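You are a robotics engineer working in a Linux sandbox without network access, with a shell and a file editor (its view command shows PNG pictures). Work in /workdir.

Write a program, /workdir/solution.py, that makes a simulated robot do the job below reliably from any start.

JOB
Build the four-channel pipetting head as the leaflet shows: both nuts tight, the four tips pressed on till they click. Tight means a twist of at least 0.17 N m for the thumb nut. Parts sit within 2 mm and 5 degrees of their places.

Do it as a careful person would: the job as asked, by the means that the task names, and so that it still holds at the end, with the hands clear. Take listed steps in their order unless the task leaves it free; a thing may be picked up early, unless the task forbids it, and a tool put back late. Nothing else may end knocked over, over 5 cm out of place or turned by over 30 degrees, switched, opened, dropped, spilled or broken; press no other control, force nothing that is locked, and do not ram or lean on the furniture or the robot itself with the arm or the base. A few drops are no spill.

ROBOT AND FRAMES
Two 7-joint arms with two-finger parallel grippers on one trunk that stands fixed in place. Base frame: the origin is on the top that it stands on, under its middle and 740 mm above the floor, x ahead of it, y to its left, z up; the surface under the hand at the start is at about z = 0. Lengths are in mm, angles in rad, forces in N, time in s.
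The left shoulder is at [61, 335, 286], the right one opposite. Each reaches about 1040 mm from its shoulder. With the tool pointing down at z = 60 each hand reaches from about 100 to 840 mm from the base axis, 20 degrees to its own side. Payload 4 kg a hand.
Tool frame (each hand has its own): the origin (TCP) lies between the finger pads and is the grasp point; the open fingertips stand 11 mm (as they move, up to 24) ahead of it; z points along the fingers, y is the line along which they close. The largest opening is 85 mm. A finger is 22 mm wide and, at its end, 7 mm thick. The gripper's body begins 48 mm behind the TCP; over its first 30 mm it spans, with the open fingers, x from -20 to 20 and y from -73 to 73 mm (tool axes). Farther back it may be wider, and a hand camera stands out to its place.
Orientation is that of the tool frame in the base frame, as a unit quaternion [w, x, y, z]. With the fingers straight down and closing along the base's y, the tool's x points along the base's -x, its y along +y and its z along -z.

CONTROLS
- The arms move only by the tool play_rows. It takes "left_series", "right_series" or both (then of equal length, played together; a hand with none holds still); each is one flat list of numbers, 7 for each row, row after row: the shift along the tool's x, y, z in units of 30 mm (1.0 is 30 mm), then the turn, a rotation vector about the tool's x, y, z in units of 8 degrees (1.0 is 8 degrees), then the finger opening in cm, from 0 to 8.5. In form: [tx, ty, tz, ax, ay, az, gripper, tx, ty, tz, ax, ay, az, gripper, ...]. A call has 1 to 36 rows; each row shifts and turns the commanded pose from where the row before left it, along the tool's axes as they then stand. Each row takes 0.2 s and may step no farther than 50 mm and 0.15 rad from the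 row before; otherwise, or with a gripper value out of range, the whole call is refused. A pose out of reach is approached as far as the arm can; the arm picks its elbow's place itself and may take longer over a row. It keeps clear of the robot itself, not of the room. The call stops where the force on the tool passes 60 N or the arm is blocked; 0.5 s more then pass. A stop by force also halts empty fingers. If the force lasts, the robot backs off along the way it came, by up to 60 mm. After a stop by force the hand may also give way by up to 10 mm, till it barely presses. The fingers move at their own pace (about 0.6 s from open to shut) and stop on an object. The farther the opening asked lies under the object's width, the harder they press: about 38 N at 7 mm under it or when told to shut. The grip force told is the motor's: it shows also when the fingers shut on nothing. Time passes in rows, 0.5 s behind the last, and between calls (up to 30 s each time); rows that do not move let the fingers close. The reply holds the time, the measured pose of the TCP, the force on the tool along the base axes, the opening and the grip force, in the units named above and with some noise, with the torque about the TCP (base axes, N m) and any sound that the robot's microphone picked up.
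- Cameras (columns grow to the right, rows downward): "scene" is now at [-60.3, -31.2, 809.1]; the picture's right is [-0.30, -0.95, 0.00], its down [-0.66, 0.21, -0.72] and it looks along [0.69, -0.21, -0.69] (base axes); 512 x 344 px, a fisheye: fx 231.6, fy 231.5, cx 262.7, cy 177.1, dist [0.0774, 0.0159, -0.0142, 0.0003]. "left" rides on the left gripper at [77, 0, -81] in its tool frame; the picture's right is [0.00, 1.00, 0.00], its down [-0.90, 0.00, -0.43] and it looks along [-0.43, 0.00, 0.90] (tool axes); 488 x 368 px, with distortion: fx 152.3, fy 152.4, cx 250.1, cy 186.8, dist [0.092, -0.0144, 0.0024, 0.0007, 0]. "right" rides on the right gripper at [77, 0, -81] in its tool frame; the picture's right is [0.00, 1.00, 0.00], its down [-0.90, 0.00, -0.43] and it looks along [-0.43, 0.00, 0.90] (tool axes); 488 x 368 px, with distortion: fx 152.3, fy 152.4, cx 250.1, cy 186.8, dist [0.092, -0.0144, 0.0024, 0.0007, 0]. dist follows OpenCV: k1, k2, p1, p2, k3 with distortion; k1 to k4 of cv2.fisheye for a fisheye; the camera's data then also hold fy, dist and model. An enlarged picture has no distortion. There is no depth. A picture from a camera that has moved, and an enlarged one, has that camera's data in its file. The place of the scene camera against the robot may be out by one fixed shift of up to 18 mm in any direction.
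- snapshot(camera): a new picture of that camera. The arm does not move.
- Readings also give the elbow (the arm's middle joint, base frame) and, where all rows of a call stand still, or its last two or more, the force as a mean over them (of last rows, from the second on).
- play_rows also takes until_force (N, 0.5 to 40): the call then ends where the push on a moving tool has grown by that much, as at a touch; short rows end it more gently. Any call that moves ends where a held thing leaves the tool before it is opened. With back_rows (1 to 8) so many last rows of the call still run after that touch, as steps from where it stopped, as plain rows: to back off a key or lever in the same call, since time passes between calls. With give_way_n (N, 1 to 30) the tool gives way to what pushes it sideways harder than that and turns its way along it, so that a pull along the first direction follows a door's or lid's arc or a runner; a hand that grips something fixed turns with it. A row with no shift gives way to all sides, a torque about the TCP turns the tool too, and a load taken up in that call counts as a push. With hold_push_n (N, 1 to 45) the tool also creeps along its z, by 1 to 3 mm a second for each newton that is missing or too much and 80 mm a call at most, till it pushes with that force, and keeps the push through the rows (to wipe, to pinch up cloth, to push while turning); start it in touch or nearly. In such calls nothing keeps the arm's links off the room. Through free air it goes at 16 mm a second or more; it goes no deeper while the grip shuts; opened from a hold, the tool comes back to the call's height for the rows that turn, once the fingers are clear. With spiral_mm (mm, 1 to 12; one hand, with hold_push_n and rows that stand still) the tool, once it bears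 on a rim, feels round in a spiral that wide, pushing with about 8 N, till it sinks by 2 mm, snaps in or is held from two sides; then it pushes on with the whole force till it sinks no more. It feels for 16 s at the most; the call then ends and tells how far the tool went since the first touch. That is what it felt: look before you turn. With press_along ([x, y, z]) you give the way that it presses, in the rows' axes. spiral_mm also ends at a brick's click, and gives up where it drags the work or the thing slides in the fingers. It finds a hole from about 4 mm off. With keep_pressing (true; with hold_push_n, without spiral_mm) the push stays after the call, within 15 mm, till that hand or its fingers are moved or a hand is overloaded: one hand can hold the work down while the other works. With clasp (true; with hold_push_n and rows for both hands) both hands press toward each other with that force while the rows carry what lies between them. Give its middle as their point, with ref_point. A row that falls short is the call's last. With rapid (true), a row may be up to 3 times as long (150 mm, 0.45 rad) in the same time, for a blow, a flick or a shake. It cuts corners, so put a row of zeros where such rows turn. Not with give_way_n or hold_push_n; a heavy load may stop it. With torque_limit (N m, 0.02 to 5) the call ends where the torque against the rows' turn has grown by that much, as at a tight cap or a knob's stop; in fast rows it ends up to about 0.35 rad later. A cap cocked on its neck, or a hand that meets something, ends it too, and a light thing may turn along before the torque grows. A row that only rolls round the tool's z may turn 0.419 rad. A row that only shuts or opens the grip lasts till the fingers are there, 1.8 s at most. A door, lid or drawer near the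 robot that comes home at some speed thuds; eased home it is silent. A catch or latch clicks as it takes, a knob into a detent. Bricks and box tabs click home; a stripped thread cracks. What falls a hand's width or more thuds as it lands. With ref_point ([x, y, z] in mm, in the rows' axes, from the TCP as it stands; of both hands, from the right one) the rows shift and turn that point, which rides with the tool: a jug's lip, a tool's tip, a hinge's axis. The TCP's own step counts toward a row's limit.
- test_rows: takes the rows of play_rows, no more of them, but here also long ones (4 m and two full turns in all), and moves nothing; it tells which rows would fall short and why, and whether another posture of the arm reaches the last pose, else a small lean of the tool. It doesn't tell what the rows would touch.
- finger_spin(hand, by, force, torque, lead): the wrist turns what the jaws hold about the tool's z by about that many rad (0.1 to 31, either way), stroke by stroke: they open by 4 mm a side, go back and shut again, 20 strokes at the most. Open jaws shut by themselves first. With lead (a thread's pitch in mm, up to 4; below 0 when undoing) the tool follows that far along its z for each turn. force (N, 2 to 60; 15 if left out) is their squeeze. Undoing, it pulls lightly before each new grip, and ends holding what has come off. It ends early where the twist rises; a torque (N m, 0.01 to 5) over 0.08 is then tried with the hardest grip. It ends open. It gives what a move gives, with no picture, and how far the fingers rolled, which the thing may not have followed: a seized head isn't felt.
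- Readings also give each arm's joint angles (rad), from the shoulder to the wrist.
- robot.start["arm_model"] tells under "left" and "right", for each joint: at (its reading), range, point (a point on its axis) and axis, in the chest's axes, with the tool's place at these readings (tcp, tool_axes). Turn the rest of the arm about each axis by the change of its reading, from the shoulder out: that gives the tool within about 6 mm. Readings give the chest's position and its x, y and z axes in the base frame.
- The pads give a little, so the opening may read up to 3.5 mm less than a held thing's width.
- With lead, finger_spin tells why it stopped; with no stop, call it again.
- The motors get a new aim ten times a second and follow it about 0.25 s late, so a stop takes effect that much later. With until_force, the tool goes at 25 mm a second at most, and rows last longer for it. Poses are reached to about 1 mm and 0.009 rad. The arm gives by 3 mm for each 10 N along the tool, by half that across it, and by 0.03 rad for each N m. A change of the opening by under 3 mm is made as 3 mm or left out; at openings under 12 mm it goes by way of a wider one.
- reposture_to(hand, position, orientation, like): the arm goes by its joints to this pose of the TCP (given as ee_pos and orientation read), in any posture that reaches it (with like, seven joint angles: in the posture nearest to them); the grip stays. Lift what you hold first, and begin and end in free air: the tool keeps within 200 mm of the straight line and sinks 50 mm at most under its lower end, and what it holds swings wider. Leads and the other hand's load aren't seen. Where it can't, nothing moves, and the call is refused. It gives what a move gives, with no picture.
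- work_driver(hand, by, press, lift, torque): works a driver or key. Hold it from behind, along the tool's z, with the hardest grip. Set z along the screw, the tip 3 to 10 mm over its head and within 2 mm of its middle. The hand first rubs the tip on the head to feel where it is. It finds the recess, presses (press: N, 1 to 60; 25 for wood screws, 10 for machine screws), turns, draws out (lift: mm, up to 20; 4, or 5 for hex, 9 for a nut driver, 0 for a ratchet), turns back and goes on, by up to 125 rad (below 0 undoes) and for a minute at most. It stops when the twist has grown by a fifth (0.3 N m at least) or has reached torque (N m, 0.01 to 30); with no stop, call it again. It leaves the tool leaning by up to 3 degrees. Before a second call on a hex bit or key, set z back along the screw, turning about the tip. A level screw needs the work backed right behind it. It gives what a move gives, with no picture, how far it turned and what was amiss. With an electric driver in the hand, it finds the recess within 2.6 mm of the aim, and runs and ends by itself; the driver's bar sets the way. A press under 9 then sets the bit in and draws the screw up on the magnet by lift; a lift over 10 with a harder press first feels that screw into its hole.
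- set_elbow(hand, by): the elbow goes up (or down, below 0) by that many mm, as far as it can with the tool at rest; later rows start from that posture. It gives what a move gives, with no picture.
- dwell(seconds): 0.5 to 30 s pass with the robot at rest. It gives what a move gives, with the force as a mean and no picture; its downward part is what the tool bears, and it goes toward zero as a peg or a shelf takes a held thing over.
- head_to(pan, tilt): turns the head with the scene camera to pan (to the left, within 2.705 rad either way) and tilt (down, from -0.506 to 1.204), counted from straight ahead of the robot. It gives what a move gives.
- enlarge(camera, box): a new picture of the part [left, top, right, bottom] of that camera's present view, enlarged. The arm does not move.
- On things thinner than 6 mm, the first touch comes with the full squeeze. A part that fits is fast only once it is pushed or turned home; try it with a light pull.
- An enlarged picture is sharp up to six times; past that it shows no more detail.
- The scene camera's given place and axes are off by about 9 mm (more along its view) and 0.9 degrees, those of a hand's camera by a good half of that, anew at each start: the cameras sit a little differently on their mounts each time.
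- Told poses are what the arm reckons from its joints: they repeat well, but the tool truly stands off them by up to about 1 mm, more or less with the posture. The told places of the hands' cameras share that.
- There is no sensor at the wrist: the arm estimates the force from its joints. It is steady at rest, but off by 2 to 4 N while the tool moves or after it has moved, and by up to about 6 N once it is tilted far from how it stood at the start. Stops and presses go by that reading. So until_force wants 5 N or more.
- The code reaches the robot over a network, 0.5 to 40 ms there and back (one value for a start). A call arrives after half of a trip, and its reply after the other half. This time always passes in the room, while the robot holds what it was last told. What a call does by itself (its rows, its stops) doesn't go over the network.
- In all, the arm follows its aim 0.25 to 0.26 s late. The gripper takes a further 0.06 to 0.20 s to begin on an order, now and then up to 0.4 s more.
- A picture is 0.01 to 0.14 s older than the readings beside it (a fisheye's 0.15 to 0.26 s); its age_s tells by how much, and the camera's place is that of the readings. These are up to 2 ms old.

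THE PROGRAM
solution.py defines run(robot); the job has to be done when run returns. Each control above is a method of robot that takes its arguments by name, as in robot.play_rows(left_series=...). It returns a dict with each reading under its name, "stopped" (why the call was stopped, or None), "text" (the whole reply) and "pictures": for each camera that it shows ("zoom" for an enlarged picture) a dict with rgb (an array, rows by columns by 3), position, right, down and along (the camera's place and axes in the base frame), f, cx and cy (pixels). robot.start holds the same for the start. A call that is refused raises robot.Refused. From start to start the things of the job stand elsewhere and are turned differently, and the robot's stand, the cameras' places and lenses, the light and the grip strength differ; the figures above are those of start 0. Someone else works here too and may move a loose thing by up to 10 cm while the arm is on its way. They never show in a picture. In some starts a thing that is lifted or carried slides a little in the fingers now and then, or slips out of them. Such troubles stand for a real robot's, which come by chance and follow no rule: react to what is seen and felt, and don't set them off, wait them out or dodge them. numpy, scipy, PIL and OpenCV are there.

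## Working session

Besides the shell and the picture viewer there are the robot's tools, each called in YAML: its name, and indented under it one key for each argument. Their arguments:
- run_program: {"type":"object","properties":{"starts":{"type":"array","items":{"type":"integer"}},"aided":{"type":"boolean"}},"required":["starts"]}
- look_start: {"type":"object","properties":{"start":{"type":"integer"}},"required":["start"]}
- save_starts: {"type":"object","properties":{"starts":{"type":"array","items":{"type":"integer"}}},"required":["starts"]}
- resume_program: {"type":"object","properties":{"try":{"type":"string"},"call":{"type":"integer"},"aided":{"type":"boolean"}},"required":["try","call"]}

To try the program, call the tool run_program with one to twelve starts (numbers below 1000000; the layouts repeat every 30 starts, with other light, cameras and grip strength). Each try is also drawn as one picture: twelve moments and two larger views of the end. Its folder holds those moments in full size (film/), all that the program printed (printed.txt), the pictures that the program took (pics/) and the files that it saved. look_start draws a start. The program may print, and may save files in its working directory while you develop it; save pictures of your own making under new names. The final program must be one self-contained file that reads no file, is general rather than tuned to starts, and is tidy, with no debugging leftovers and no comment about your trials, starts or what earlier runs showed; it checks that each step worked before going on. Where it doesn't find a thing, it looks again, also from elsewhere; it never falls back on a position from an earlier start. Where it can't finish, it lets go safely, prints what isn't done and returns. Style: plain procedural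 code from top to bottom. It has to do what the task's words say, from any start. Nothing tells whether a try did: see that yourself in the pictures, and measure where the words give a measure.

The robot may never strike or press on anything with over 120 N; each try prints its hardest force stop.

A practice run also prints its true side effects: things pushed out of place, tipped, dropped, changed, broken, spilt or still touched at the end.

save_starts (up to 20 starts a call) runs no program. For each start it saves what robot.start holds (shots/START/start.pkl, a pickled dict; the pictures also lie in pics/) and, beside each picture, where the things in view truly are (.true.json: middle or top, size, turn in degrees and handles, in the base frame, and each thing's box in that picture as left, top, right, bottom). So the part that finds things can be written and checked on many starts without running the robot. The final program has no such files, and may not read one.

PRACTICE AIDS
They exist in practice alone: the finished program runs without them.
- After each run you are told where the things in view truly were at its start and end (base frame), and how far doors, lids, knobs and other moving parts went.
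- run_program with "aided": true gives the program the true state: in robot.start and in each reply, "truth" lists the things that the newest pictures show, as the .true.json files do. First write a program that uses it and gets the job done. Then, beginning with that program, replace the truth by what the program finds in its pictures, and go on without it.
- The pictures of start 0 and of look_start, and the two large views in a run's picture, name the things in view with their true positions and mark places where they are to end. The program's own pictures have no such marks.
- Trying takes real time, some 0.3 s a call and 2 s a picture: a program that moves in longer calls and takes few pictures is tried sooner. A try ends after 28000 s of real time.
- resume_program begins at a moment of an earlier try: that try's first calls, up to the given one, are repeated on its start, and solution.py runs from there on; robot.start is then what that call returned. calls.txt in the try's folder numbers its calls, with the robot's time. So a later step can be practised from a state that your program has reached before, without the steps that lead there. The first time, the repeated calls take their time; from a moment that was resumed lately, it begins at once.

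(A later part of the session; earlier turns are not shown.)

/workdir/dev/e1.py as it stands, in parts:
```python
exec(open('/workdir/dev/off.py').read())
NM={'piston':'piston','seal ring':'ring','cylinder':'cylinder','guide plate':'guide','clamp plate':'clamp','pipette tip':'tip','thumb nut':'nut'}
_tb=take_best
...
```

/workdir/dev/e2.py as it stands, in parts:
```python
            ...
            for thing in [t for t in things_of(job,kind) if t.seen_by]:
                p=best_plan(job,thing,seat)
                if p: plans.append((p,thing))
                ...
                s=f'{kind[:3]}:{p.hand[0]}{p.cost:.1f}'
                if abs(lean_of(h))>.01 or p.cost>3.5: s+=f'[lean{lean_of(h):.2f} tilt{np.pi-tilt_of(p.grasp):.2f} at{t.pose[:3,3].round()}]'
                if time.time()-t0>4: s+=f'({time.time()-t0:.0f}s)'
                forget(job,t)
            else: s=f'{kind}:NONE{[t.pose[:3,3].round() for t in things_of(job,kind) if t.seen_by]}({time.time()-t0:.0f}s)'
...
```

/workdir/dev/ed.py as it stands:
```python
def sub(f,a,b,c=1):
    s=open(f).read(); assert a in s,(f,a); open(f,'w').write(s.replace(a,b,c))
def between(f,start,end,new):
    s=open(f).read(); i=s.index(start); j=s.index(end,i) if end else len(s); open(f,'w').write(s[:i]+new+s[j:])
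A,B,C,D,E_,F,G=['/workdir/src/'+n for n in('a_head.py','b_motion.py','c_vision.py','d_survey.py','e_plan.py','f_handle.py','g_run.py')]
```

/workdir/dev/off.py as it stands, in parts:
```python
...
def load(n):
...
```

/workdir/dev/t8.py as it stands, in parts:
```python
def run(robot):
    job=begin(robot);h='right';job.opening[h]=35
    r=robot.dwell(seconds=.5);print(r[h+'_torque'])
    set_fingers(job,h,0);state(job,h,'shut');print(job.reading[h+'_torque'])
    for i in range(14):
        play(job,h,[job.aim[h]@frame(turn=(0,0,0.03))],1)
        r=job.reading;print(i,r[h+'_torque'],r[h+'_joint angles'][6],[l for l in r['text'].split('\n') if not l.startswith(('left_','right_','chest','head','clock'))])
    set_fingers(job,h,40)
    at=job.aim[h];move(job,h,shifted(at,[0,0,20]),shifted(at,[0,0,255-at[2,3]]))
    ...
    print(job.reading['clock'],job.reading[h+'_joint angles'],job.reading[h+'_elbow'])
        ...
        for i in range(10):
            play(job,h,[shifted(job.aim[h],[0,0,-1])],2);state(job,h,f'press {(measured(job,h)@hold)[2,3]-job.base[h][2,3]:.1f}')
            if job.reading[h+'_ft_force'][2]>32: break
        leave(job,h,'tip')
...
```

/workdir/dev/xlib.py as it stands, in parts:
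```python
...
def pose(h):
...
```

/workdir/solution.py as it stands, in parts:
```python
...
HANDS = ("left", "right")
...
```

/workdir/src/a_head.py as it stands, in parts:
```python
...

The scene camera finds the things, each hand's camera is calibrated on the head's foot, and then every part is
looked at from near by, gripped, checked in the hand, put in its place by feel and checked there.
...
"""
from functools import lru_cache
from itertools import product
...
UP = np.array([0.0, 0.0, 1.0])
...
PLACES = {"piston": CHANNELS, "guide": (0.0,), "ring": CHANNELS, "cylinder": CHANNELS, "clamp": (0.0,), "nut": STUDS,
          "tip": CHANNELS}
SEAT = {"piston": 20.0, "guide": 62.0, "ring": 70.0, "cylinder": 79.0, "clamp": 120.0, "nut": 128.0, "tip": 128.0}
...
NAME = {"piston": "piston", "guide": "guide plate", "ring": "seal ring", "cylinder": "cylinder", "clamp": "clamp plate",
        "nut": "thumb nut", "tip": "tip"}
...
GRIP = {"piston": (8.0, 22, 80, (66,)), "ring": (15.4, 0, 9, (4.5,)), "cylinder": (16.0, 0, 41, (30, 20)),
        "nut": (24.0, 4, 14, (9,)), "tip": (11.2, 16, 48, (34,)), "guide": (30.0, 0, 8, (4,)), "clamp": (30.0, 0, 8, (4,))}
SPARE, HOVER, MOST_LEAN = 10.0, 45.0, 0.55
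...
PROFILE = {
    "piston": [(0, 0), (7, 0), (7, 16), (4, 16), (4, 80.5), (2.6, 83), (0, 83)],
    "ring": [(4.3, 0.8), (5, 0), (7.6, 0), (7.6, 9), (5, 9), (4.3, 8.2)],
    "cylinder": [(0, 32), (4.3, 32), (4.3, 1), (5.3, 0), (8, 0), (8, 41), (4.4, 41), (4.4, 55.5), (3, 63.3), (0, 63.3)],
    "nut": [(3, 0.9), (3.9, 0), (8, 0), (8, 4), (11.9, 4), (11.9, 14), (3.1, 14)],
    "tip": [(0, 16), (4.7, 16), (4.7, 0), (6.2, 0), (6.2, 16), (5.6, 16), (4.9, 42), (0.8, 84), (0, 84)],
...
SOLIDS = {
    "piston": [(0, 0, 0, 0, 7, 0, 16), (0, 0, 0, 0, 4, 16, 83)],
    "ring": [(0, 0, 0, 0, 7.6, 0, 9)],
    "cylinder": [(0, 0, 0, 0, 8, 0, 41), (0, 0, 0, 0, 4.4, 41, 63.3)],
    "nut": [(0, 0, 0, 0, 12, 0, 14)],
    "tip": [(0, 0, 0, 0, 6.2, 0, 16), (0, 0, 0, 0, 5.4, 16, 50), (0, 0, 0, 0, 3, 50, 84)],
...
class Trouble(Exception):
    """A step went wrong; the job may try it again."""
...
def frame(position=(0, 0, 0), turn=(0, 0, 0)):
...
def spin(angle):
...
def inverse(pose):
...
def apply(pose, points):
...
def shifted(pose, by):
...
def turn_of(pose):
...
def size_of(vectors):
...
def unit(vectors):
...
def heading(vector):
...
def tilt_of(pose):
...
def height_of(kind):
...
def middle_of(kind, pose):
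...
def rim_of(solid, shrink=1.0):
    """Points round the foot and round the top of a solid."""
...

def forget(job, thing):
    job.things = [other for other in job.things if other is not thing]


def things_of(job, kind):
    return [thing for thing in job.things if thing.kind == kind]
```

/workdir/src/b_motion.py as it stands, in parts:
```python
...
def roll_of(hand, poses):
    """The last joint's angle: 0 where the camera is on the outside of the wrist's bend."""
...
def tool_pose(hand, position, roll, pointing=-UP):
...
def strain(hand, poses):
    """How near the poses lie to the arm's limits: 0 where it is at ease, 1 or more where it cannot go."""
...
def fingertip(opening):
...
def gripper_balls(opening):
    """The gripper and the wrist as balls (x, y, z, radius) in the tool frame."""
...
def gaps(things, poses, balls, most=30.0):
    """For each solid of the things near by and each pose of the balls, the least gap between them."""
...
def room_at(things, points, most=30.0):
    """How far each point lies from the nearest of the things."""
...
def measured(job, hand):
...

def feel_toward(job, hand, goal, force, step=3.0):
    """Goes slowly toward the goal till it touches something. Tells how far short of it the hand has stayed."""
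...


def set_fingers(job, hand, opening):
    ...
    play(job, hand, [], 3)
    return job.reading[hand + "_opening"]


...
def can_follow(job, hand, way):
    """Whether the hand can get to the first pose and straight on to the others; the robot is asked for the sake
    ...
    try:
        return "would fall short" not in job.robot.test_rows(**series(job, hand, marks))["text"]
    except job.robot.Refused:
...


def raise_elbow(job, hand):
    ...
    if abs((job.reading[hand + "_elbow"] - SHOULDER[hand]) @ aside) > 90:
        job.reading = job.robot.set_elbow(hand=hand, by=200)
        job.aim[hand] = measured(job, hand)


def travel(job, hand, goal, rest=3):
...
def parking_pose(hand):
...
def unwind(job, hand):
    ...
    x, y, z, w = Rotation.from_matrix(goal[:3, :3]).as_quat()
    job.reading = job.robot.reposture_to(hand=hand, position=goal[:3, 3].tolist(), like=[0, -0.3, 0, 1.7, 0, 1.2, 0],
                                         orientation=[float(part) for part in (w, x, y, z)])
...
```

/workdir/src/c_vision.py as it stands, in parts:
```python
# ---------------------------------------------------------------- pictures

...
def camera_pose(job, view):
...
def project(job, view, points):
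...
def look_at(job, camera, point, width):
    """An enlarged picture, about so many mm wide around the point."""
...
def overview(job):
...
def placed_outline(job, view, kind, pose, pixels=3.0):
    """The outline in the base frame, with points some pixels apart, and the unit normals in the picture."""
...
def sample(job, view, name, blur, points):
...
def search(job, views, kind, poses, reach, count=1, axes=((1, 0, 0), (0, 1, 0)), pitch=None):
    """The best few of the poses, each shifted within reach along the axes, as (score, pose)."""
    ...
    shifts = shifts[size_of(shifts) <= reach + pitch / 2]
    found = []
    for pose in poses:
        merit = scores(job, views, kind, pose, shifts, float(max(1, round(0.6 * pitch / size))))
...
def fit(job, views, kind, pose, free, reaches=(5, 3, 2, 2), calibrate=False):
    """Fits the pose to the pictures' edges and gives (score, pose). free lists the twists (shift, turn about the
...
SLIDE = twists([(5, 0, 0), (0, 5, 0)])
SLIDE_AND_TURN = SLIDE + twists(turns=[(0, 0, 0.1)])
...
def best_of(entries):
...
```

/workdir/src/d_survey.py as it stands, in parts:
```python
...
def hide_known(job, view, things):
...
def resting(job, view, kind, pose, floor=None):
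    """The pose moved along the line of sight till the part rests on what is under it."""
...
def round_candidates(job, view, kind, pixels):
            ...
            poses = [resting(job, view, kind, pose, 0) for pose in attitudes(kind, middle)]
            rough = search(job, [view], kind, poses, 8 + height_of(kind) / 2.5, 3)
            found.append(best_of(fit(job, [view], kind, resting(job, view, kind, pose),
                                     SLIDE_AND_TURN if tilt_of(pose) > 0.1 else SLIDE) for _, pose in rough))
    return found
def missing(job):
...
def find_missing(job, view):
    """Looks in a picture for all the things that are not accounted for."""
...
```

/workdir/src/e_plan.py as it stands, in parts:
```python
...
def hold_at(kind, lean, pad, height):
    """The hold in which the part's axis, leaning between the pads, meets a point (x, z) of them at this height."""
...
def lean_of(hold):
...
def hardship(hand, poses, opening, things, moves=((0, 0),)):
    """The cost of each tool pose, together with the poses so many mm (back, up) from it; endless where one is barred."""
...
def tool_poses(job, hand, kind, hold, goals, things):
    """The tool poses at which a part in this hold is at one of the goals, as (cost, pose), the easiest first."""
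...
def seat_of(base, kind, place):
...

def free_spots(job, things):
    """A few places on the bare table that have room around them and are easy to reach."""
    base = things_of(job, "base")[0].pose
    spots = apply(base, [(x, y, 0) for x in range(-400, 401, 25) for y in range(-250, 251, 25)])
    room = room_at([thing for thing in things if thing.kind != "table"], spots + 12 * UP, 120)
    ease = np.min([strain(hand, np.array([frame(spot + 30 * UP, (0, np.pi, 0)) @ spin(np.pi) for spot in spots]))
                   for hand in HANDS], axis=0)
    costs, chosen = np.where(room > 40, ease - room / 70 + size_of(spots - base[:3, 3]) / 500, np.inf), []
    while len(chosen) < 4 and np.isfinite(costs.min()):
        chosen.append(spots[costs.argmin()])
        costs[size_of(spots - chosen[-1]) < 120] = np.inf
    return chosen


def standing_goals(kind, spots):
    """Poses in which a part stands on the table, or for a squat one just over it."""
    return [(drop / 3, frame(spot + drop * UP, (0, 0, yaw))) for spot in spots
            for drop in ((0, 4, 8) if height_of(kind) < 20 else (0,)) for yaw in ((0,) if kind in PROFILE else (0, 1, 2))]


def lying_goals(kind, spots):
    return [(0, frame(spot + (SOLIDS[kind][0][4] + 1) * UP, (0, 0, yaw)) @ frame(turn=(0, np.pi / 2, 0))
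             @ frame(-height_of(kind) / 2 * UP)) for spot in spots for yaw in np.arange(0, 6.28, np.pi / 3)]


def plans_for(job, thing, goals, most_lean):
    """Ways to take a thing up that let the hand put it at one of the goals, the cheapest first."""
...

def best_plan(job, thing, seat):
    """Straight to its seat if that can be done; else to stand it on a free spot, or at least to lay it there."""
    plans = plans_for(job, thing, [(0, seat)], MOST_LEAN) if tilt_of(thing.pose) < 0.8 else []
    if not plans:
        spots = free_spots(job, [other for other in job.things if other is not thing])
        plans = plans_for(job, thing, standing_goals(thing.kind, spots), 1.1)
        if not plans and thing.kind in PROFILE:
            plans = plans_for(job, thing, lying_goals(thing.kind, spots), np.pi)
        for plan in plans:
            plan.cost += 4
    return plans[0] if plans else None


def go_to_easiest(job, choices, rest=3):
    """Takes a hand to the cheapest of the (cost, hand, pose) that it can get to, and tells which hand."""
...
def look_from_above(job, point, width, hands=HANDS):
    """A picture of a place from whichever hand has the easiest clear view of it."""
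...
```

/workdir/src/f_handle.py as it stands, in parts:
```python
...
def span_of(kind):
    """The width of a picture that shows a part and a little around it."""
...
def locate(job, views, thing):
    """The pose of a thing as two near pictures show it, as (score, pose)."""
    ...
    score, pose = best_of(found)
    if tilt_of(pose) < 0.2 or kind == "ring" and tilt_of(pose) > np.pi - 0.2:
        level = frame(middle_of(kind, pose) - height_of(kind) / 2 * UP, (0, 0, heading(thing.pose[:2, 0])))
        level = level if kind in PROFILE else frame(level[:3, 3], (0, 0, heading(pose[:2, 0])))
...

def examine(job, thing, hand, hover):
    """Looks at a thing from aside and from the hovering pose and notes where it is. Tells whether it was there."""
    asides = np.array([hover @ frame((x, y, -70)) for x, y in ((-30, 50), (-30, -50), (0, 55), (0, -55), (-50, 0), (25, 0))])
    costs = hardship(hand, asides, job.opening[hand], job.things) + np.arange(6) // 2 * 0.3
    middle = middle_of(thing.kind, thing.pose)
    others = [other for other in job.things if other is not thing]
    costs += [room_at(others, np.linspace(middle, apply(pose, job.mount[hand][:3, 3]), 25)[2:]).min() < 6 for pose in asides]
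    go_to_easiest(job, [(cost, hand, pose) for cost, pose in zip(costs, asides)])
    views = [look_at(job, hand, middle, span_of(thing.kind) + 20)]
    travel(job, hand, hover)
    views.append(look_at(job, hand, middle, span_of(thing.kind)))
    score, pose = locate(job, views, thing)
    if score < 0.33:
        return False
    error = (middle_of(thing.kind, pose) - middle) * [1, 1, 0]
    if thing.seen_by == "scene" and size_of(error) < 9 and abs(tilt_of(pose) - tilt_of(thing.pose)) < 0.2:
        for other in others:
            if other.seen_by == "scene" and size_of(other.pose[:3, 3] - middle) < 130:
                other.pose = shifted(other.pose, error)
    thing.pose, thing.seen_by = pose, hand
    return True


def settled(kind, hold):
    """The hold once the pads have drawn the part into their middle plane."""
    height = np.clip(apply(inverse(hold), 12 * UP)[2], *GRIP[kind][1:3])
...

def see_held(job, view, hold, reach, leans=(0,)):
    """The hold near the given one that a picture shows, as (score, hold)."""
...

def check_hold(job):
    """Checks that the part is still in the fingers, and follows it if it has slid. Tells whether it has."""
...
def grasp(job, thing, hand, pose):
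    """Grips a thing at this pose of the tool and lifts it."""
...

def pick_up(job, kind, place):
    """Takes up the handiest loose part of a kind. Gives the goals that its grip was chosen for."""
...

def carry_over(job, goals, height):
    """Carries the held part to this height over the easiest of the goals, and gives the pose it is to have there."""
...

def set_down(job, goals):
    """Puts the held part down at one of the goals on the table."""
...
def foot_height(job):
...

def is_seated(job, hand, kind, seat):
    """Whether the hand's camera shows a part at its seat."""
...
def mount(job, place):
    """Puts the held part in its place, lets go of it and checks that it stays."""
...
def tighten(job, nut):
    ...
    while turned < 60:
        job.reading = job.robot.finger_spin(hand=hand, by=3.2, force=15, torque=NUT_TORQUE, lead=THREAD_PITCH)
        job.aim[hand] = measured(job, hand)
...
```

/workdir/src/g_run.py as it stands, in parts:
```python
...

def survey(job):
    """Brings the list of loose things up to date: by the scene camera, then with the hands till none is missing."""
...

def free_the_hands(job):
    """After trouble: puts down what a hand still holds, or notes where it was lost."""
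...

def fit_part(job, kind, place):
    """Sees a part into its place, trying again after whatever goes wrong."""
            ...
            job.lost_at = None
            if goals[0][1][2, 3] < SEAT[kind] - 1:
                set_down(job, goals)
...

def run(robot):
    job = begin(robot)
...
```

```bash
cd /workdir && python3 - <<'E'
exec(open('dev/ed.py').read())
sub(E_,"if tilt_of(thing.pose) < 0.8 else []","if tilt_of(thing.pose) < 0.1 else []")
sub(E_,"standing_goals(thing.kind, spots), 1.1)","standing_goals(thing.kind, spots), np.pi if thing.kind == \"ring\" else 1.1)")
between(E_,'def standing_goals','def lying_goals','''def standing_goals(kind, spots):
    """Poses in which a part stands on the table, or for a squat one just over it."""
    if kind == "ring":
        ways = [np.eye(4), frame(height_of(kind) * UP, (np.pi, 0, 0))]
    else:
        ways = [spin(yaw) for yaw in ((0,) if kind in PROFILE else (0, 1, 2))]
    return [(drop / 2, shifted(way, spot + drop * UP)) for spot in spots for way in ways
            for drop in ((0, 2.5, 5, 8) if height_of(kind) < 20 else (0,))]


''')
sub(G,"if goals[0][1][2, 3] < SEAT[kind] - 1:","if len(goals) > 1:")
E
(timeout 550 python3 dev/e2.py 0 1 2 3 4 5 6 7 8 9 > /tmp/a.txt 2>&1 & timeout 550 python3 dev/e2.py 40 41 42 43 44 45 46 48 49 > /tmp/b.txt 2>&1; wait) ; cat /tmp/a.txt /tmp/b.txt | sed -E 's/ [a-z]{3}:[lr]-?[012]\.[0-9]( |$)/ /g;s/ [a-z]{3}:[lr]-?[012]\.[0-9]( |$)/ /g'
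```

```text
0 6s pis:r0.2 rin:r1.8 rin:r7.0[lean-0.00 tilt0.50 at[296.  45.   4.]] cyl:r0.8[lean0.25 tilt0.25 at[ 262. -421.   -0.]] nut:r0.8 tip:r0.8
1 8s pis:r0.6[lean-0.25 tilt0.25 at[275. 330.   4.]] gui:l1.2 rin:l3.3[lean0.25 tilt0.25 at[633. 213.   0.]] rin:r9.0[lean1.57 tilt0.20 at[387. 107.   8.]](5s) cyl:r0.5 tip:l0.3 
2 2s pis:l0.2 rin:r2.4 ring:NONE[](0s) cylinder:NONE[](0s) cylinder:NONE[](0s) tip:NONE[](0s) tip:NONE[](0s) tip:NONE[](0s) tip:NONE[](0s)
3 3s pis:r0.2 rin:r1.8 cyl:l0.4 nut:l0.8 tip:l1.0[lean-0.25 tilt0.25 at[ 250. -350.   12.]] tip:l1.3[lean-0.25 tilt0.25 at[ 231. -388.   12.]] 
4 8s pis:r0.3 rin:r3.3[lean-0.25 tilt0.25 at[246. 358.   0.]] cyl:l0.3 cyl:r7.3[lean-1.30 tilt0.27 at[ 319. -362.    8.]] nut:l6.1[lean0.50 tilt0.19 at[115. -51.   6.]] tip:l1.0[lean-0.25 tilt0.25 at[ 291. -346.   12.]]
5 6s pis:r0.2 rin:l2.1 cyl:l1.8[lean0.25 tilt0.25 at[344.  39.   8.]] nut:l5.4[lean0.25 tilt0.26 at[205.   1.   6.]] tip:l0.3
6 4s pis:l0.2 rin:r3.1[lean0.25 tilt0.25 at[73. 71.  0.]] cyl:r1.0 cylinder:NONE[](0s) cylinder:NONE[](0s) nut:l1.6[lean0.25 tilt0.25 at[ 307. -101.    0.]] tip:l1.6[lean-0.25 tilt0.25 at[ 278. -387.   12.]] tip:l1.0[lean-0.25 tilt0.25 at[ 266. -347.   12.]] 
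7 5s pis:l0.3 rin:l1.9 rin:l3.7[lean-0.00 tilt0.00 at[ 117. -241.    0.]] cylinder:NONE[](0s) nut:l1.6[lean-0.25 tilt0.25 at[ 330. -326.    0.]] tip:NONE[](0s) tip:NONE[](0s) tip:NONE[](0s) tip:NONE[](0s)
8 13s pis:r0.2 rin:l3.2[lean0.25 tilt0.25 at[351. 331.   0.]] rin:r7.5[lean0.25 tilt0.25 at[268.  17.  12.]](7s) cyl:l1.0[lean-0.25 tilt0.25 at[ 236. -364.   -0.]] nut:l6.1[lean0.50 tilt0.19 at[177. -21.   6.]] tip:l0.3
9 3s pis:r0.3 rin:l2.2 cyl:r0.7 nut:l1.5[lean0.25 tilt0.25 at[  94. -225.    0.]] tip:l1.0[lean-0.25 tilt0.25 at[ 286. -337.   12.]] tip:l1.4[lean-0.25 tilt0.25 at[ 291. -379.   12.]] 
40 4s pis:r0.2 rin:r1.9 rin:r5.2[lean0.50 tilt0.50 at[315.  24.   8.]] cyl:r0.8[lean0.25 tilt0.25 at[ 273. -455.   -0.]] cla:l0.8 nut:l1.6[lean-0.25 tilt0.25 at[ 199. -348.    0.]] tip:r1.1
41 6s pis:r0.2 rin:l1.9 rin:l4.2[lean0.50 tilt0.50 at[601. 128.   0.]] cyl:l0.5 nut:r1.7[lean0.25 tilt0.25 at[ 65. 234.   0.]] tip:l1.0[lean-0.25 tilt0.25 at[ 298. -345.   12.]] 
42 21s pis:r0.2 rin:r2.0 cyl:l1.3[lean-0.25 tilt0.25 at[ 202. -401.   -0.]](7s) cyl:l7.7[lean-1.30 tilt0.27 at[270.   2.   8.]](7s) cyl:r9.7[lean-1.05 tilt0.52 at[ 376. -105.    8.]] tip:l0.5 
43 7s pis:r0.2 rin:r3.7[lean0.25 tilt0.25 at[98. 49.  0.]] ring:NONE[](0s) cyl:r0.6 nut:l6.1[lean0.50 tilt0.09 at[178. -24.   6.]] tip:r0.9
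44 10s pis:r0.2 rin:r2.0 rin:l6.4[lean-0.00 tilt0.50 at[218. 132.  16.]](7s) cyl:l0.3 tip:l1.5 tip:r1.9[lean0.25 tilt0.25 at[ 236. -415.   12.]] tip:l1.1[lean-0.25 tilt0.25 at[ 243. -373.   12.]] tip:r0.8[lean0.25 tilt0.25 at[ 229. -455.   12.]]
45 21s pis:r0.2 rin:l3.2[lean0.25 tilt0.25 at[327. 330.   0.]] cyl:r0.4(6s) cyl:l0.3(6s) cylinder:NONE[array([ 547., -273.,    8.])](6s) nut:r1.6[lean0.25 tilt0.25 at[124. -20.   0.]] tip:r0.5
46 21s pis:r0.2 rin:l2.1(5s) rin:r1.8(5s) rin:l2.0(5s) rin:l7.6[lean-1.30 tilt0.27 at[320. 261.   8.]](5s) cyl:l1.3[lean0.50 tilt0.50 at[ 124. -284.   -0.]] cylinder:NONE[](0s) tip:l0.7 tip:l1.1[lean-0.25 tilt0.25 at[ 274. -358.   12.]]
48 4s pis:r0.2 rin:l2.2 rin:r3.6[lean-0.25 tilt0.25 at[252. 371.   0.]] cyl:l0.3 tip:r0.4 
49 9s pis:r0.7[lean-0.25 tilt0.25 at[279. 323.   4.]] gui:l1.3 rin:r2.3 cyl:l2.8[lean0.25 tilt0.25 at[328.  25.   8.]](4s) nut:l1.6[lean0.25 tilt0.25 at[371. -57.   0.]] tip:l0.4 
```

```bash
cd /workdir && cat > /tmp/g.py <<'E'
exec(open('/workdir/dev/off.py').read())
for n,kind in ((42,'cylinder'),(4,'cylinder'),(1,'ring')):
    things,reading=pickle.load(open(f'/workdir/pics/world_{n}.pkl','rb'))
    job=SimpleNamespace(things=things,reading=reading,held=None,aim={h:parking_pose(h) for h in HANDS},opening={h:30. for h in HANDS})
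    for t in [t for t in things_of(job,kind) if tilt_of(t.pose)>1]:
        others=[o for o in things if o is not t]
        spots=free_spots(job,others);print(n,t.pose[:3,3],t.pose[:3,2],spots)
        for lean in (.8,-.8,1.05,-1.05):
          for px in (7,-7):
            hold=hold_at(kind,lean,(px,fingertip(16)-3.2),GRIP[kind][3][0])
            r=[]
            for hand in HANDS:
                grips=np.array([t.pose@spin(a)@inverse(hold) for a in (0,np.pi)]); g=grips[tilt_of(grips).argmax()]
                r+=[hand[0],'strain %.2f gap %.1f'%(strain(hand,g),gaps(others,g[None],gripper_balls(26.)).min()),len(tool_poses(job,hand,kind,hold,[(0,t.pose)],others)),len(tool_poses(job,hand,kind,hold,standing_goals(kind,spots),others))]
            print('  ',lean,px,*r)
E
python3 /tmp/g.py
```

```text
42 [ 376.01 -104.54    8.  ] [1.   0.01 0.  ] [array([143.09, 187.4 ,   0.  ]), array([  70.04, -138.04,    0.  ]), array([ 447.14, -485.79,    0.  ]), array([ 420.19, -160.94,    0.  ])]
   0.8 7 l strain 1.05 gap -38.1 0 31 r strain 1.17 gap -38.1 0 46
   0.8 -7 l strain 0.97 gap -24.6 0 26 r strain 1.17 gap -24.6 0 39
   -0.8 7 l strain 0.97 gap -24.6 0 16 r strain 0.00 gap -24.6 0 12
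   -0.8 -7 l strain 1.05 gap -38.1 0 20 r strain 0.07 gap -38.1 0 14
   1.05 7 l strain 0.82 gap -9.2 0 0 r strain 1.15 gap -9.2 0 0
   1.05 -7 l strain 0.82 gap -4.2 0 0 r strain 1.15 gap -4.2 0 0
   -1.05 7 l strain 0.45 gap -4.2 0 6 r strain 0.00 gap -4.2 0 2
   -1.05 -7 l strain 0.54 gap -9.2 0 7 r strain 0.00 gap -9.2 0 5
42 [270.2    2.47   8.  ] [-1.   -0.02  0.  ] [array([143.09, 187.4 ,   0.  ]), array([  70.04, -138.04,    0.  ]), array([ 447.14, -485.79,    0.  ]), array([ 420.34, -185.94,    0.  ])]
   0.8 7 l strain 1.38 gap -78.4 0 31 r strain 1.41 gap -78.4 0 47
   0.8 -7 l strain 1.36 gap -79.9 0 24 r strain 1.38 gap -79.9 0 38
   -0.8 7 l strain 0.39 gap -79.9 0 15 r strain 0.45 gap -79.9 0 12
   -0.8 -7 l strain 0.38 gap -78.4 0 20 r strain 0.44 gap -78.4 0 14
   1.05 7 l strain 1.11 gap -23.0 0 0 r strain 1.12 gap -23.0 0 0
   1.05 -7 l strain 1.07 gap -10.8 0 0 r strain 1.08 gap -10.8 0 0
   -1.05 7 l strain 0.32 gap -10.8 0 5 r strain 0.38 gap -10.8 0 2
   -1.05 -7 l strain 0.33 gap -23.0 0 6 r strain 0.38 gap -23.0 0 5
4 [ 318.93 -361.9     8.  ] [1.   0.09 0.  ] [array([   9.13, -174.31,    0.  ]), array([ 12.75, 150.67,   0.  ]), array([ 133.57, -225.7 ,    0.  ]), array([ 359.11, -178.2 ,    0.  ])]
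   0.8 7 l strain 2.29 gap -61.0 0 28 r strain 1.38 gap -61.0 0 33
   0.8 -7 l strain 2.23 gap -53.4 0 27 r strain 1.38 gap -53.4 0 33
   -0.8 7 l strain 2.23 gap -53.4 0 16 r strain 0.00 gap -53.4 0 11
   -0.8 -7 l strain 2.29 gap -61.1 0 19 r strain 0.00 gap -61.1 0 11
   1.05 7 l strain 1.95 gap -3.7 0 0 r strain 1.37 gap -3.7 0 0
   1.05 -7 l strain 1.89 gap -4.5 0 0 r strain 1.37 gap -4.5 0 0
   -1.05 7 l strain 1.89 gap -20.3 0 5 r strain 0.00 gap -20.3 0 6
   -1.05 -7 l strain 1.95 gap -34.3 0 5 r strain 0.00 gap -34.3 0 6
1 [386.89 106.74   7.6 ] [-0.86  0.51  0.  ] [array([155.12,  81.76,   0.  ]), array([  79.32, -168.  ,    0.  ]), array([581.33, 455.39,   0.  ]), array([430.28, 130.87,   0.  ])]
   0.8 7 l strain 2.41 gap -18.7 0 96 r strain 0.72 gap -18.7 0 44
   0.8 -7 l strain 2.30 gap -18.8 0 0 r strain 0.70 gap -18.8 0 0
   -0.8 7 l strain 2.30 gap -18.8 0 0 r strain 0.00 gap -18.8 0 0
   -0.8 -7 l strain 2.41 gap -21.6 0 66 r strain 0.00 gap -21.6 0 5
   1.05 7 l strain 2.28 gap -28.6 0 0 r strain 0.52 gap -28.6 0 0
   1.05 -7 l strain 2.28 gap -39.5 0 0 r strain 0.50 gap -39.5 0 0
   -1.05 7 l strain 2.28 gap -39.5 0 0 r strain 0.00 gap -39.5 0 0
   -1.05 -7 l strain 2.28 gap -28.6 0 19 r strain 0.00 gap -28.6 0 6
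```

```bash
cd /workdir && python3 - <<'E'
exec(open('dev/ed.py').read())
between(E_,'def free_spots','def standing_goals','''def free_spots(job, things):
    """A few places on the bare table that have room around them and are easy to reach."""
    base = things_of(job, "base")[0].pose
    spots = apply(base, [(x, y, 0) for x in range(-450, 451, 25) for y in range(-250, 251, 25)])
    room = room_at([thing for thing in things if thing.kind != "table"], spots + 12 * UP, 120.0)
    spots, room = spots[room > 40], room[room > 40]
    costs = [min(strain(hand, tool_pose(hand, spot + 30 * UP, 0)) for hand in HANDS) for spot in spots]
    costs += size_of(spots - base[:3, 3]) / 300 + np.maximum(0, 200 - spots[:, 0]) / 100 - room / 70
    chosen = []
    while len(chosen) < 5 and np.isfinite(costs).any():
        chosen.append(spots[costs.argmin()])
        costs[size_of(spots - chosen[-1]) < 100] = np.inf
    return chosen


''')
between(E_,'def lying_goals','def plans_for','''def lying_goals(job, kind, spots, things):
    """Poses in which a part lies on the table so that a leaning hand can take it, to stand it up."""
    goals = []
    for spot, yaw in product(spots, np.arange(8) * np.pi / 4):
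        pose = frame(spot + (SOLIDS[kind][0][4] + 1) * UP, (0, 0, yaw)) @ frame(turn=(0, np.pi / 2, 0))
        pose = pose @ frame(-height_of(kind) / 2 * UP)
        hold = hold_at(kind, -0.8, (7, fingertip(GRIP[kind][0]) - 2), GRIP[kind][3][0])
        costs = [cost for hand in HANDS for cost, _ in tool_poses(job, hand, kind, hold, [(0, pose)], things)]
        goals += [(2 * min(costs), pose)] if costs else []
    return sorted(goals, key=lambda goal: goal[0])[:12]


''')
between(E_,'def best_plan','def go_to_easiest','''def best_plan(job, thing, seat):
    """Straight to its seat, if one is given and that can be done; else to stand it on a free spot, or to lay it there."""
    kind, things = thing.kind, [other for other in job.things if other is not thing]
    plans = plans_for(job, thing, [(0, seat)], MOST_LEAN) if seat is not None and tilt_of(thing.pose) < 0.1 else []
    direct = bool(plans)
    if not direct:
        spots = free_spots(job, things)
        plans = plans_for(job, thing, standing_goals(kind, spots), np.pi if kind == "ring" else 1.1)
        if not plans and kind in PROFILE and tilt_of(thing.pose) > 0.5:
            plans = plans_for(job, thing, lying_goals(job, kind, spots, things), np.pi)
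    return SimpleNamespace(**vars(plans[0]), thing=thing, direct=direct) if plans else None


''')
between(F,'def examine','def settled','''def examine(job, thing, hand, hover):
    """Looks at a thing from aside and from the hovering pose and notes where it is. Tells whether it was there."""
    middle, others = middle_of(thing.kind, thing.pose), [other for other in job.things if other is not thing]
    asides = np.array([hover @ frame(shift) for shift in product((-35, 0, 35), (-55, 0, 55), (-70, -35))])
    eyes = (asides @ job.mount[hand])[:, :3, 3]
    parallax = size_of(unit(eyes - middle) - unit((hover @ job.mount[hand])[:3, 3] - middle))
    costs = hardship(hand, asides, job.opening[hand], job.things) + 8 * np.abs(parallax - 0.36) - asides[:, 2, 3] / 100
    costs += [room_at(others, np.linspace(middle, eye, 25)[2:]).min() < 7 for eye in eyes]
    go_to_easiest(job, [(cost, hand, pose) for cost, pose in zip(costs, asides)])
    views = [look_at(job, hand, middle, span_of(thing.kind) + 20)]
    travel(job, hand, hover)
    views.append(look_at(job, hand, middle, span_of(thing.kind)))
    score, pose = locate(job, views, thing)
    if score < 0.33:
        return False
    error = (middle_of(thing.kind, pose) - middle) * [1, 1, 0]
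    if thing.seen_by == "scene" and size_of(error) < 9 and abs(tilt_of(pose) - tilt_of(thing.pose)) < 0.2:
        for other in others:
            if other.seen_by == "scene" and size_of(other.pose[:3, 3] - middle) < 130:
                other.pose = shifted(other.pose, error)
    thing.pose, thing.seen_by = pose, hand
    return True


''')
between(F,'def pick_up','def carry_over','''def pick_up(job, things, seat):
    """Takes up the handiest of the things and gives the plan that it was gripped for; None if none can be gripped."""
    looked = None
    for _ in range(14):
        plans = []
        for thing in sorted(things, key=lambda thing: (thing is not looked, tilt_of(thing.pose) > 0.1)):
            plans += filter(None, [best_plan(job, thing, seat)])
            if plans and (plans[-1].cost < 3.5 or thing is looked):
                break
        if not plans:
            return None
        plan = min(plans, key=lambda plan: plan.cost)
        thing, hand, hover = plan.thing, plan.hand, plan.grasp @ frame(-HOVER * UP)
        job.opening[hand] = GRIP[thing.kind][0] + SPARE
        if not can_follow(job, hand, [hover, plan.grasp]):
            thing.barred[hand].append(plan.grasp)
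        elif looked is thing and thing.seen_by == hand and size_of(hover[:3, 3] - job.aim[hand][:3, 3]) < 40:
            grasp(job, thing, hand, plan.grasp)
            return plan
        elif examine(job, thing, hand, hover):
            looked = thing
        else:
            lose(job, thing)
            raise Trouble(f"the {NAME[thing.kind]} is not where it was")
    return None


''')
sub(F,'''    forget(job, thing)
    job.lost_at = thing.pose[:3, 3]
    if not arrived''','''    lose(job, thing)
    if not arrived''')
sub(F,'''            forget(job, thing)
            job.lost_at = seat[:3, 3]
''','''            lose(job, thing)
''')
between(A,'def forget(','def things_of','''def lose(job, thing):
    """Strikes a thing off the list, and notes where to look for it first."""
    job.things = [other for other in job.things if other is not thing]
    job.lost_at = thing.pose[:3, 3]


''')
between(G,'def survey','def free_the_hands','''def update(job, view):
    """Strikes off the loose things that a picture should show and does not, and looks in it for all that are missing."""
    hide_known(job, view, [thing for thing in job.things if not thing.seen_by])
    for thing in [thing for thing in job.things if thing.seen_by and thing.kind != "stand"]:
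        shown = sample(job, view, "open", 1.0, apply(thing.pose, rim_of(thing.solids[0], 1.2))).mean() > 0.95
        if shown and search(job, [view], thing.kind, [thing.pose], 9)[0][0] < 0.25:
            lose(job, thing)
    find_missing(job, view)


def survey(job):
    """Looks for what is missing: where it was last, then with the scene camera, then everywhere with the hands."""
    base = things_of(job, "base")[0].pose
    centre = base[:3, 3] if job.lost_at is None else job.lost_at * [1, 1, 0]
    if job.lost_at is not None:
        with suppress(Trouble):
            update(job, look_from_above(job, centre, 330))
    if missing(job):
        view = overview(job)
        update(job, view)
        points = list(apply(base, [(x, y, 0) for x in range(-440, 441, 220) for y in (-280, -90, 100, 290)]))
        around = 70 * np.array(list(product((-1, 0, 1), (-1, 0, 1), (0,))))
        points.sort(key=lambda point: size_of(point - centre) + 500 * sample(job, view, "open", 3.0, point + around).mean())
        for point in points:
            if missing(job):
                with suppress(Trouble):
                    update(job, look_from_above(job, point, 330))
    job.lost_at = None


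''')
between(G,'def fit_part','def run(','''def make_room(job, thing):
    """Sets aside the part that stands nearest to one that cannot be gripped."""
    others = [other for other in job.things if other.seen_by and other.kind in PLACES and other is not thing]
    middle = middle_of(thing.kind, thing.pose)
    for other in sorted(others, key=lambda other: size_of(other.pose[:3, 3] - middle))[:3]:
        plan = size_of(other.pose[:3, 3] - middle) < 120 and pick_up(job, [other], None)
        if plan:
            set_down(job, plan.goals)
            return
    raise Trouble(f"the {NAME[thing.kind]} cannot be gripped")


def fit_part(job, kind, place):
    """Sees a part into its place, trying again after whatever goes wrong."""
    seat = seat_of(things_of(job, "base")[0].pose, kind, place)
    for _ in range(12):
        try:
            free_the_hands(job)
            if missing(job) and (job.lost_at is not None or not loose(job, kind)):
                survey(job)
            if not loose(job, kind):
                break
            plan = pick_up(job, loose(job, kind), seat)
            if plan is None and loose(job, kind)[0].seen_by == "scene":
                lose(job, loose(job, kind)[0])
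            elif plan is None:
                make_room(job, loose(job, kind)[0])
            elif plan.direct:
                mount(job, place)
                return
            else:
                set_down(job, plan.goals)
        except Trouble as trouble:
            print(f"Trying again: {trouble}.")
    raise Trouble(f"a {NAME[kind]} could not be {'fitted' if loose(job, kind) else 'found'}")


''')
sub(A,'def things_of(job, kind):\n    return [thing for thing in job.things if thing.kind == kind]\n','''def things_of(job, kind):
    return [thing for thing in job.things if thing.kind == kind]


def loose(job, kind):
    return [thing for thing in things_of(job, kind) if thing.seen_by]
''')
sub(A,'from functools','from contextlib import suppress\nfrom functools')
sub(D,'''            found.append(best_of(fit(job, [view], kind, resting(job, view, kind, pose),
                                     SLIDE_AND_TURN if tilt_of(pose) > 0.1 else SLIDE) for _, pose in rough))''','''            fits = [fit(job, [view], kind, resting(job, view, kind, pose), SLIDE_AND_TURN if tilt_of(pose) > 0.1 else SLIDE)
                    for _, pose in rough + search(job, [view], kind, poses[:1], reach)]
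            found.append(best_of((score - 0.04 * (tilt_of(pose) > 0.1), pose) for score, pose in fits))''')
sub(D,"            rough = search(job, [view], kind, poses, 8 + height_of(kind) / 2.5, 3)\n","            rough = search(job, [view], kind, poses[1:], reach, 2)\n")
sub(D,'''    found = []
    for pixel in pixels:''','''    found, reach = [], 8 + height_of(kind) / 2.5
    for pixel in pixels:''')
sub(F,'''    if tilt_of(pose) < 0.2 or kind == "ring" and tilt_of(pose) > np.pi - 0.2:
''','''    if kind == "ring" and pose[2, 2] < 0:
        pose = pose @ frame(height_of(kind) * UP, (np.pi, 0, 0))
    if tilt_of(pose) < 0.3:
''')
s=open('dev/e2.py').read().replace('forget(job,t)','lose(job,t)').replace("if abs(lean_of(h))>.01 or p.cost>3.5: s+=f'[","if abs(lean_of(h))>.3 or p.cost>3.5 or not p.direct: s+=f'[{\"D\" if p.direct else \"lay\" if 1<tilt_of(p.goals[0][1])<2 else \"stand\"} ")
open('dev/e2.py','w').write(s)
E
cat > dev/z_log.py <<'E'


# ======== dev instrumentation
import os, time, pickle
os.makedirs('dbg', exist_ok=True)
np.set_printoptions(precision=2, suppress=True, linewidth=250)
_D = SimpleNamespace(n=0, truth=[], job=None, t0=time.time(), calls=0, f=open('log.txt', 'w'))
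_NM = {'piston': 'piston', 'ring': 'seal ring', 'cylinder': 'cylinder', 'guide': 'guide plate', 'clamp': 'clamp plate', 'tip': 'pipette tip', 'nut': 'thumb nut'}
def _log(*a):
    print('%6.1f c%d' % (_D.job.reading.get('clock', 0) if _D.job else 0, _D.calls), *a, file=_D.f, flush=True)
_print = print
def print(*a, **k):
    _print(*a, **k)
    if 'file' not in k: _log('PRINT', *a)
def _show(job, views, items, tag, scale=1.0):
    ims = []
    for view in views:
        im = (255 * (view.rgb / 255.) ** .7).astype('u1')
        if tag.startswith('upd'): im[view.hidden > 0] //= np.array([1, 1, 2], 'u1')
        for kind, pose in items:
            if kind in ('table', 'robot', 'stand'): continue
            if apply(inverse(camera_pose(job, view)), pose[:3, 3])[2] < 30: continue
            for u, v in project(job, view, placed_outline(job, view, kind, pose, 6)[0]):
                if 0 <= u < im.shape[1] - 2 and 0 <= v < im.shape[0] - 2: im[int(v):int(v) + 2, int(u):int(u) + 2] = (255, 0, 255)
        ims.append(im)
    _D.n += 1
    name = 'dbg/%03d_%s.jpg' % (_D.n, tag)
    cv2.imwrite(name, np.hstack(ims)[..., ::-1], [1, 88])
    return name[4:]
def _true(kind, pose):
    m = middle_of(kind, pose)
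    c = [(size_of(m - t['centre']), t) for t in _D.truth if t['name'] == _NM.get(kind)]
    if not c: return ''
    t = min(c, key=lambda e: e[0])[1]
    return f"TRUE d={m - t['centre']} tilt {t.get('tilt')}"
def _dump(job, tag, **k):
    if not DUMP: return
    for v in k.get('views', []): v.maps = {}; v.masked = {}
    light = [(v, v.light) for v in k.get('views', [])]
    for v, _ in light: v.light = None
    pickle.dump(dict(job={a: b for a, b in vars(job).items() if a not in ('robot', 'lens', 'reading')}, reading={a: b for a, b in job.reading.items() if a not in ('pictures', 'truth')}, truth=_D.truth, **k), open('dbg/%03d_%s.pkl' % (_D.n + 1, tag), 'wb'))
    for v, l in light: v.light = l
DUMP = True
class _Robot:
    def __init__(s, r): s._r = r; s.start = r.start; s.Refused = r.Refused
    def __getattr__(s, name):
        def call(**k):
            _D.calls += 1
            try: out = getattr(s._r, name)(**k)
            except s.Refused as e:
                _log('REFUSED', name, str(e)[:200]); raise
            if out.get('truth'): _D.truth = out['truth']
            text = out.get('text', '')
            heard = [l for l in text.split('\n') if 'heard' in l]
            if out.get('stopped') or heard: _log('   ', name, 'stopped:', out.get('stopped'), *heard)
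            if name == 'test_rows' and 'short' in text: _log('    test_rows', text[:260].replace('\n', ' '))
            if name in ('finger_spin', 'set_elbow', 'reposture_to'):
                h = k['hand']; _log('   ', name, h, text.split('\n')[0][:200], out.get(h + '_joint angles'), out.get(h + '_ee_pos'), out.get(h + '_torque'))
            return out
        return call
def _wrap(name):
    def deco(f):
        old = globals()[name]
        globals()[name] = lambda *a, **k: f(old, *a, **k)
    return deco
@_wrap('begin')
def _(old, robot):
    _D.job = old(_Robot(robot)); return _D.job
@_wrap('fit')
def _(old, job, views, kind, pose, free, *a, **k):
    out = old(job, views, kind, pose, free, *a, **k); _D.last = (views, kind, out)
    if k.get('calibrate'):
        c = job.correction[views[0].camera]
        _log('calib', views[0].camera, '%.2f' % out[0], out[1][:3, 3], '%.4f' % heading(out[1][:2, 0]), c[:3, 3], turn_of(c) * 1000, _show(job, views, [(kind, out[1])], 'calib'))
    return out
@_wrap('update')
def _(old, job, view):
    before = list(job.things); _dump(job, 'upd', views=[view]); old(job, view)
    _log('update', view.camera, 'gone', [(t.kind, t.pose[:3, 3]) for t in before if not any(t is u for u in job.things)], 'missing', missing(job), _show(job, [view], [(t.kind, t.pose) for t in job.things], 'upd'))
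    new = [t for t in job.things if not any(t is u for u in before)]
    if len(new) < 8:
        for t in new: _log('    new', t.kind, t.pose[:3, 3], 'tilt %.2f' % tilt_of(t.pose), _true(t.kind, t.pose))
@_wrap('locate')
def _(old, job, views, thing):
    _dump(job, 'loc', views=views, thing=thing); s, p = old(job, views, thing)
    _log('locate', thing.kind, views[0].camera, '%.2f' % s, p[:3, 3], 'tilt %.2f' % tilt_of(p), 'moved', middle_of(thing.kind, p) - middle_of(thing.kind, thing.pose), _true(thing.kind, p), _show(job, views, [(thing.kind, p)], 'loc'))
    return s, p
@_wrap('see_held')
def _(old, job, view, hold, reach, *a):
    _dump(job, 'held', views=[view], hold=hold); s, h = old(job, view, hold, reach, *a); k = job.held.kind; tool = measured(job, job.held.hand)
    _log('  held', reach, '%.2f' % s, 'd', h[:3, 3] - hold[:3, 3], 'dlean %.3f' % (lean_of(h) - lean_of(hold)), 'open', job.reading[job.held.hand + '_opening'], _true(k, tool @ job.held.hold), _show(job, [view], [(k, tool @ h)], 'held'))
    return s, h
@_wrap('check_hold')
def _(old, job):
    b = job.held.hold; r = old(job)
    if r: _log('  SLID', job.held.hold[:3, 3] - b[:3, 3], '%.3f' % (lean_of(job.held.hold) - lean_of(b)))
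    return r
@_wrap('grasp')
def _(old, job, thing, hand, pose):
    h = inverse(pose) @ thing.pose
    _log('grasp', thing.kind, hand, 'hold', h[:3, 3], 'lean %.2f tilt %.2f roll %.2f strain %.2f' % (lean_of(h), np.pi - tilt_of(pose), roll_of(hand, pose), strain(hand, pose)))
    return old(job, thing, hand, pose)
@_wrap('feel_toward')
def _(old, job, hand, goal, force, *a):
    r = old(job, hand, goal, force, *a); m = measured(job, hand)
    _log('  feel', force, 'off', m[:3, 3] - goal[:3, 3], 'F', job.reading[hand + '_ft_force'], 'foot %.1f' % foot_height(job) if job.held else '')
    return r
@_wrap('is_seated')
def _(old, job, hand, kind, seat):
    r = old(job, hand, kind, seat); views, _, (s, p) = _D.last
    _log('seated' if r else 'NOTSEATED', kind, '%.2f' % s, p[:3, 3] - seat[:3, 3], _true(kind, seat), _show(job, views, [(kind, p)], 'seat'), 'real %.0f' % (time.time() - _D.t0))
    return r
@_wrap('set_down')
def _(old, job, goals):
    old(job, goals); t = job.things[-1]; _log('set_down', t.kind, t.pose[:3, 3], '%.2f' % tilt_of(t.pose))
@_wrap('best_plan')
def _(old, job, thing, seat):
    t = time.time(); p = old(job, thing, seat)
    if p is None or not p.direct or time.time() - t > 3: _log('  plan', thing.kind, thing.pose[:3, 3], p and (p.hand, round(p.cost, 1), p.direct), '%.0fs' % (time.time() - t))
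    return p
E
(python3 dev/e1.py 0 1 2 3 4 5 6 7 8 9 > /tmp/a.txt & python3 dev/e1.py 40 41 42 43 44 45 46 48 49 > /tmp/b.txt; wait) ; cat /tmp/a.txt /tmp/b.txt | grep -v tip| sed 's/walls.*MISS/MISS/;s/rack \[.*cyl/cyl/' | grep -v "MISSING \[\]"; (timeout 250 python3 dev/e2.py 1 4 8 > /tmp/a.txt 2>&1 & timeout 250 python3 dev/e2.py 42 45 46 > /tmp/b.txt 2>&1; wait) ; cat /tmp/a.txt /tmp/b.txt | sed -E 's/ [a-z]{3}:[lr]-?[012]\.[0-9]( |$)/ /g;s/ [a-z]{3}:[lr]-?[012]\.[0-9]( |$)/ /g'
```

```text
    BAD cylinder [403.0, -427.0, 32.0] 0 179 0.0
    BAD cylinder [276.0, -513.0, 32.0] 0 324 0.0
6 base 0.87 MISSING ['cylinder'] cylinder [np.float64(0.72), np.float64(0.66)]/0.42
    BAD cylinder [375.0, -328.0, 32.0] 0 111 0.0
43 base 0.84 MISSING ['ring'] cylinder [np.float64(0.73), np.float64(0.65), np.float64(0.64), np.float64(0.57)]/0.44
    BAD seal ring [357.0, 38.0, 13.0] 0 138 0.0
    BAD cylinder [512.0, -290.0, 8.0] 90 31 1.57
46 base 0.87 MISSING ['cylinder'] cylinder [np.float64(0.77), np.float64(0.66), np.float64(0.62)]/0.4
    BAD cylinder [204.0, -434.0, 32.0] 0 173 0.0
1 11s pis:r0.2 rin:l3.3 rin:l5.6[lay lean1.57 tilt0.20 at[387. 107.   8.]](7s) cyl:r0.5 tip:l0.3 
4 9s pis:r0.3 rin:r3.3 cyl:l0.3 cyl:r3.9[lay lean-1.30 tilt0.27 at[ 319. -362.    8.]](6s) tip:l0.5 
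8 5s pis:r0.2 rin:l3.2 rin:r4.1[D lean-0.00 tilt0.00 at[265.  17.   8.]] cyl:l1.0 tip:l0.7 
42 17s pis:r0.2 rin:r2.0 cyl:r4.0[lay lean-1.57 tilt0.00 at[270.   2.   8.]](10s) cyl:r5.7[stand lean-1.05 tilt0.52 at[ 376. -105.    8.]] tip:l0.5 
45 10s pis:r0.2 rin:l3.2 cyl:r0.4 cylinder:NONE[array([ 547., -273.,    8.])](7s) tip:r0.3 
46 9s pis:r0.2 rin:l2.0 rin:l4.1[lay lean-1.30 tilt0.27 at[320. 261.   8.]](6s) cyl:l1.3[D lean0.50 tilt0.50 at[ 124. -284.   -0.]] cylinder:NONE[](0s) tip:l0.7 
```

```bash
cd /workdir && cat dev/b.sh && dev/b.sh src/*.py dev/z_log.py && python3 -c "import solution" && wc -l solution.py
```

```text
#!/bin/bash
cat "$@" > /workdir/solution.py
1576 solution.py
```

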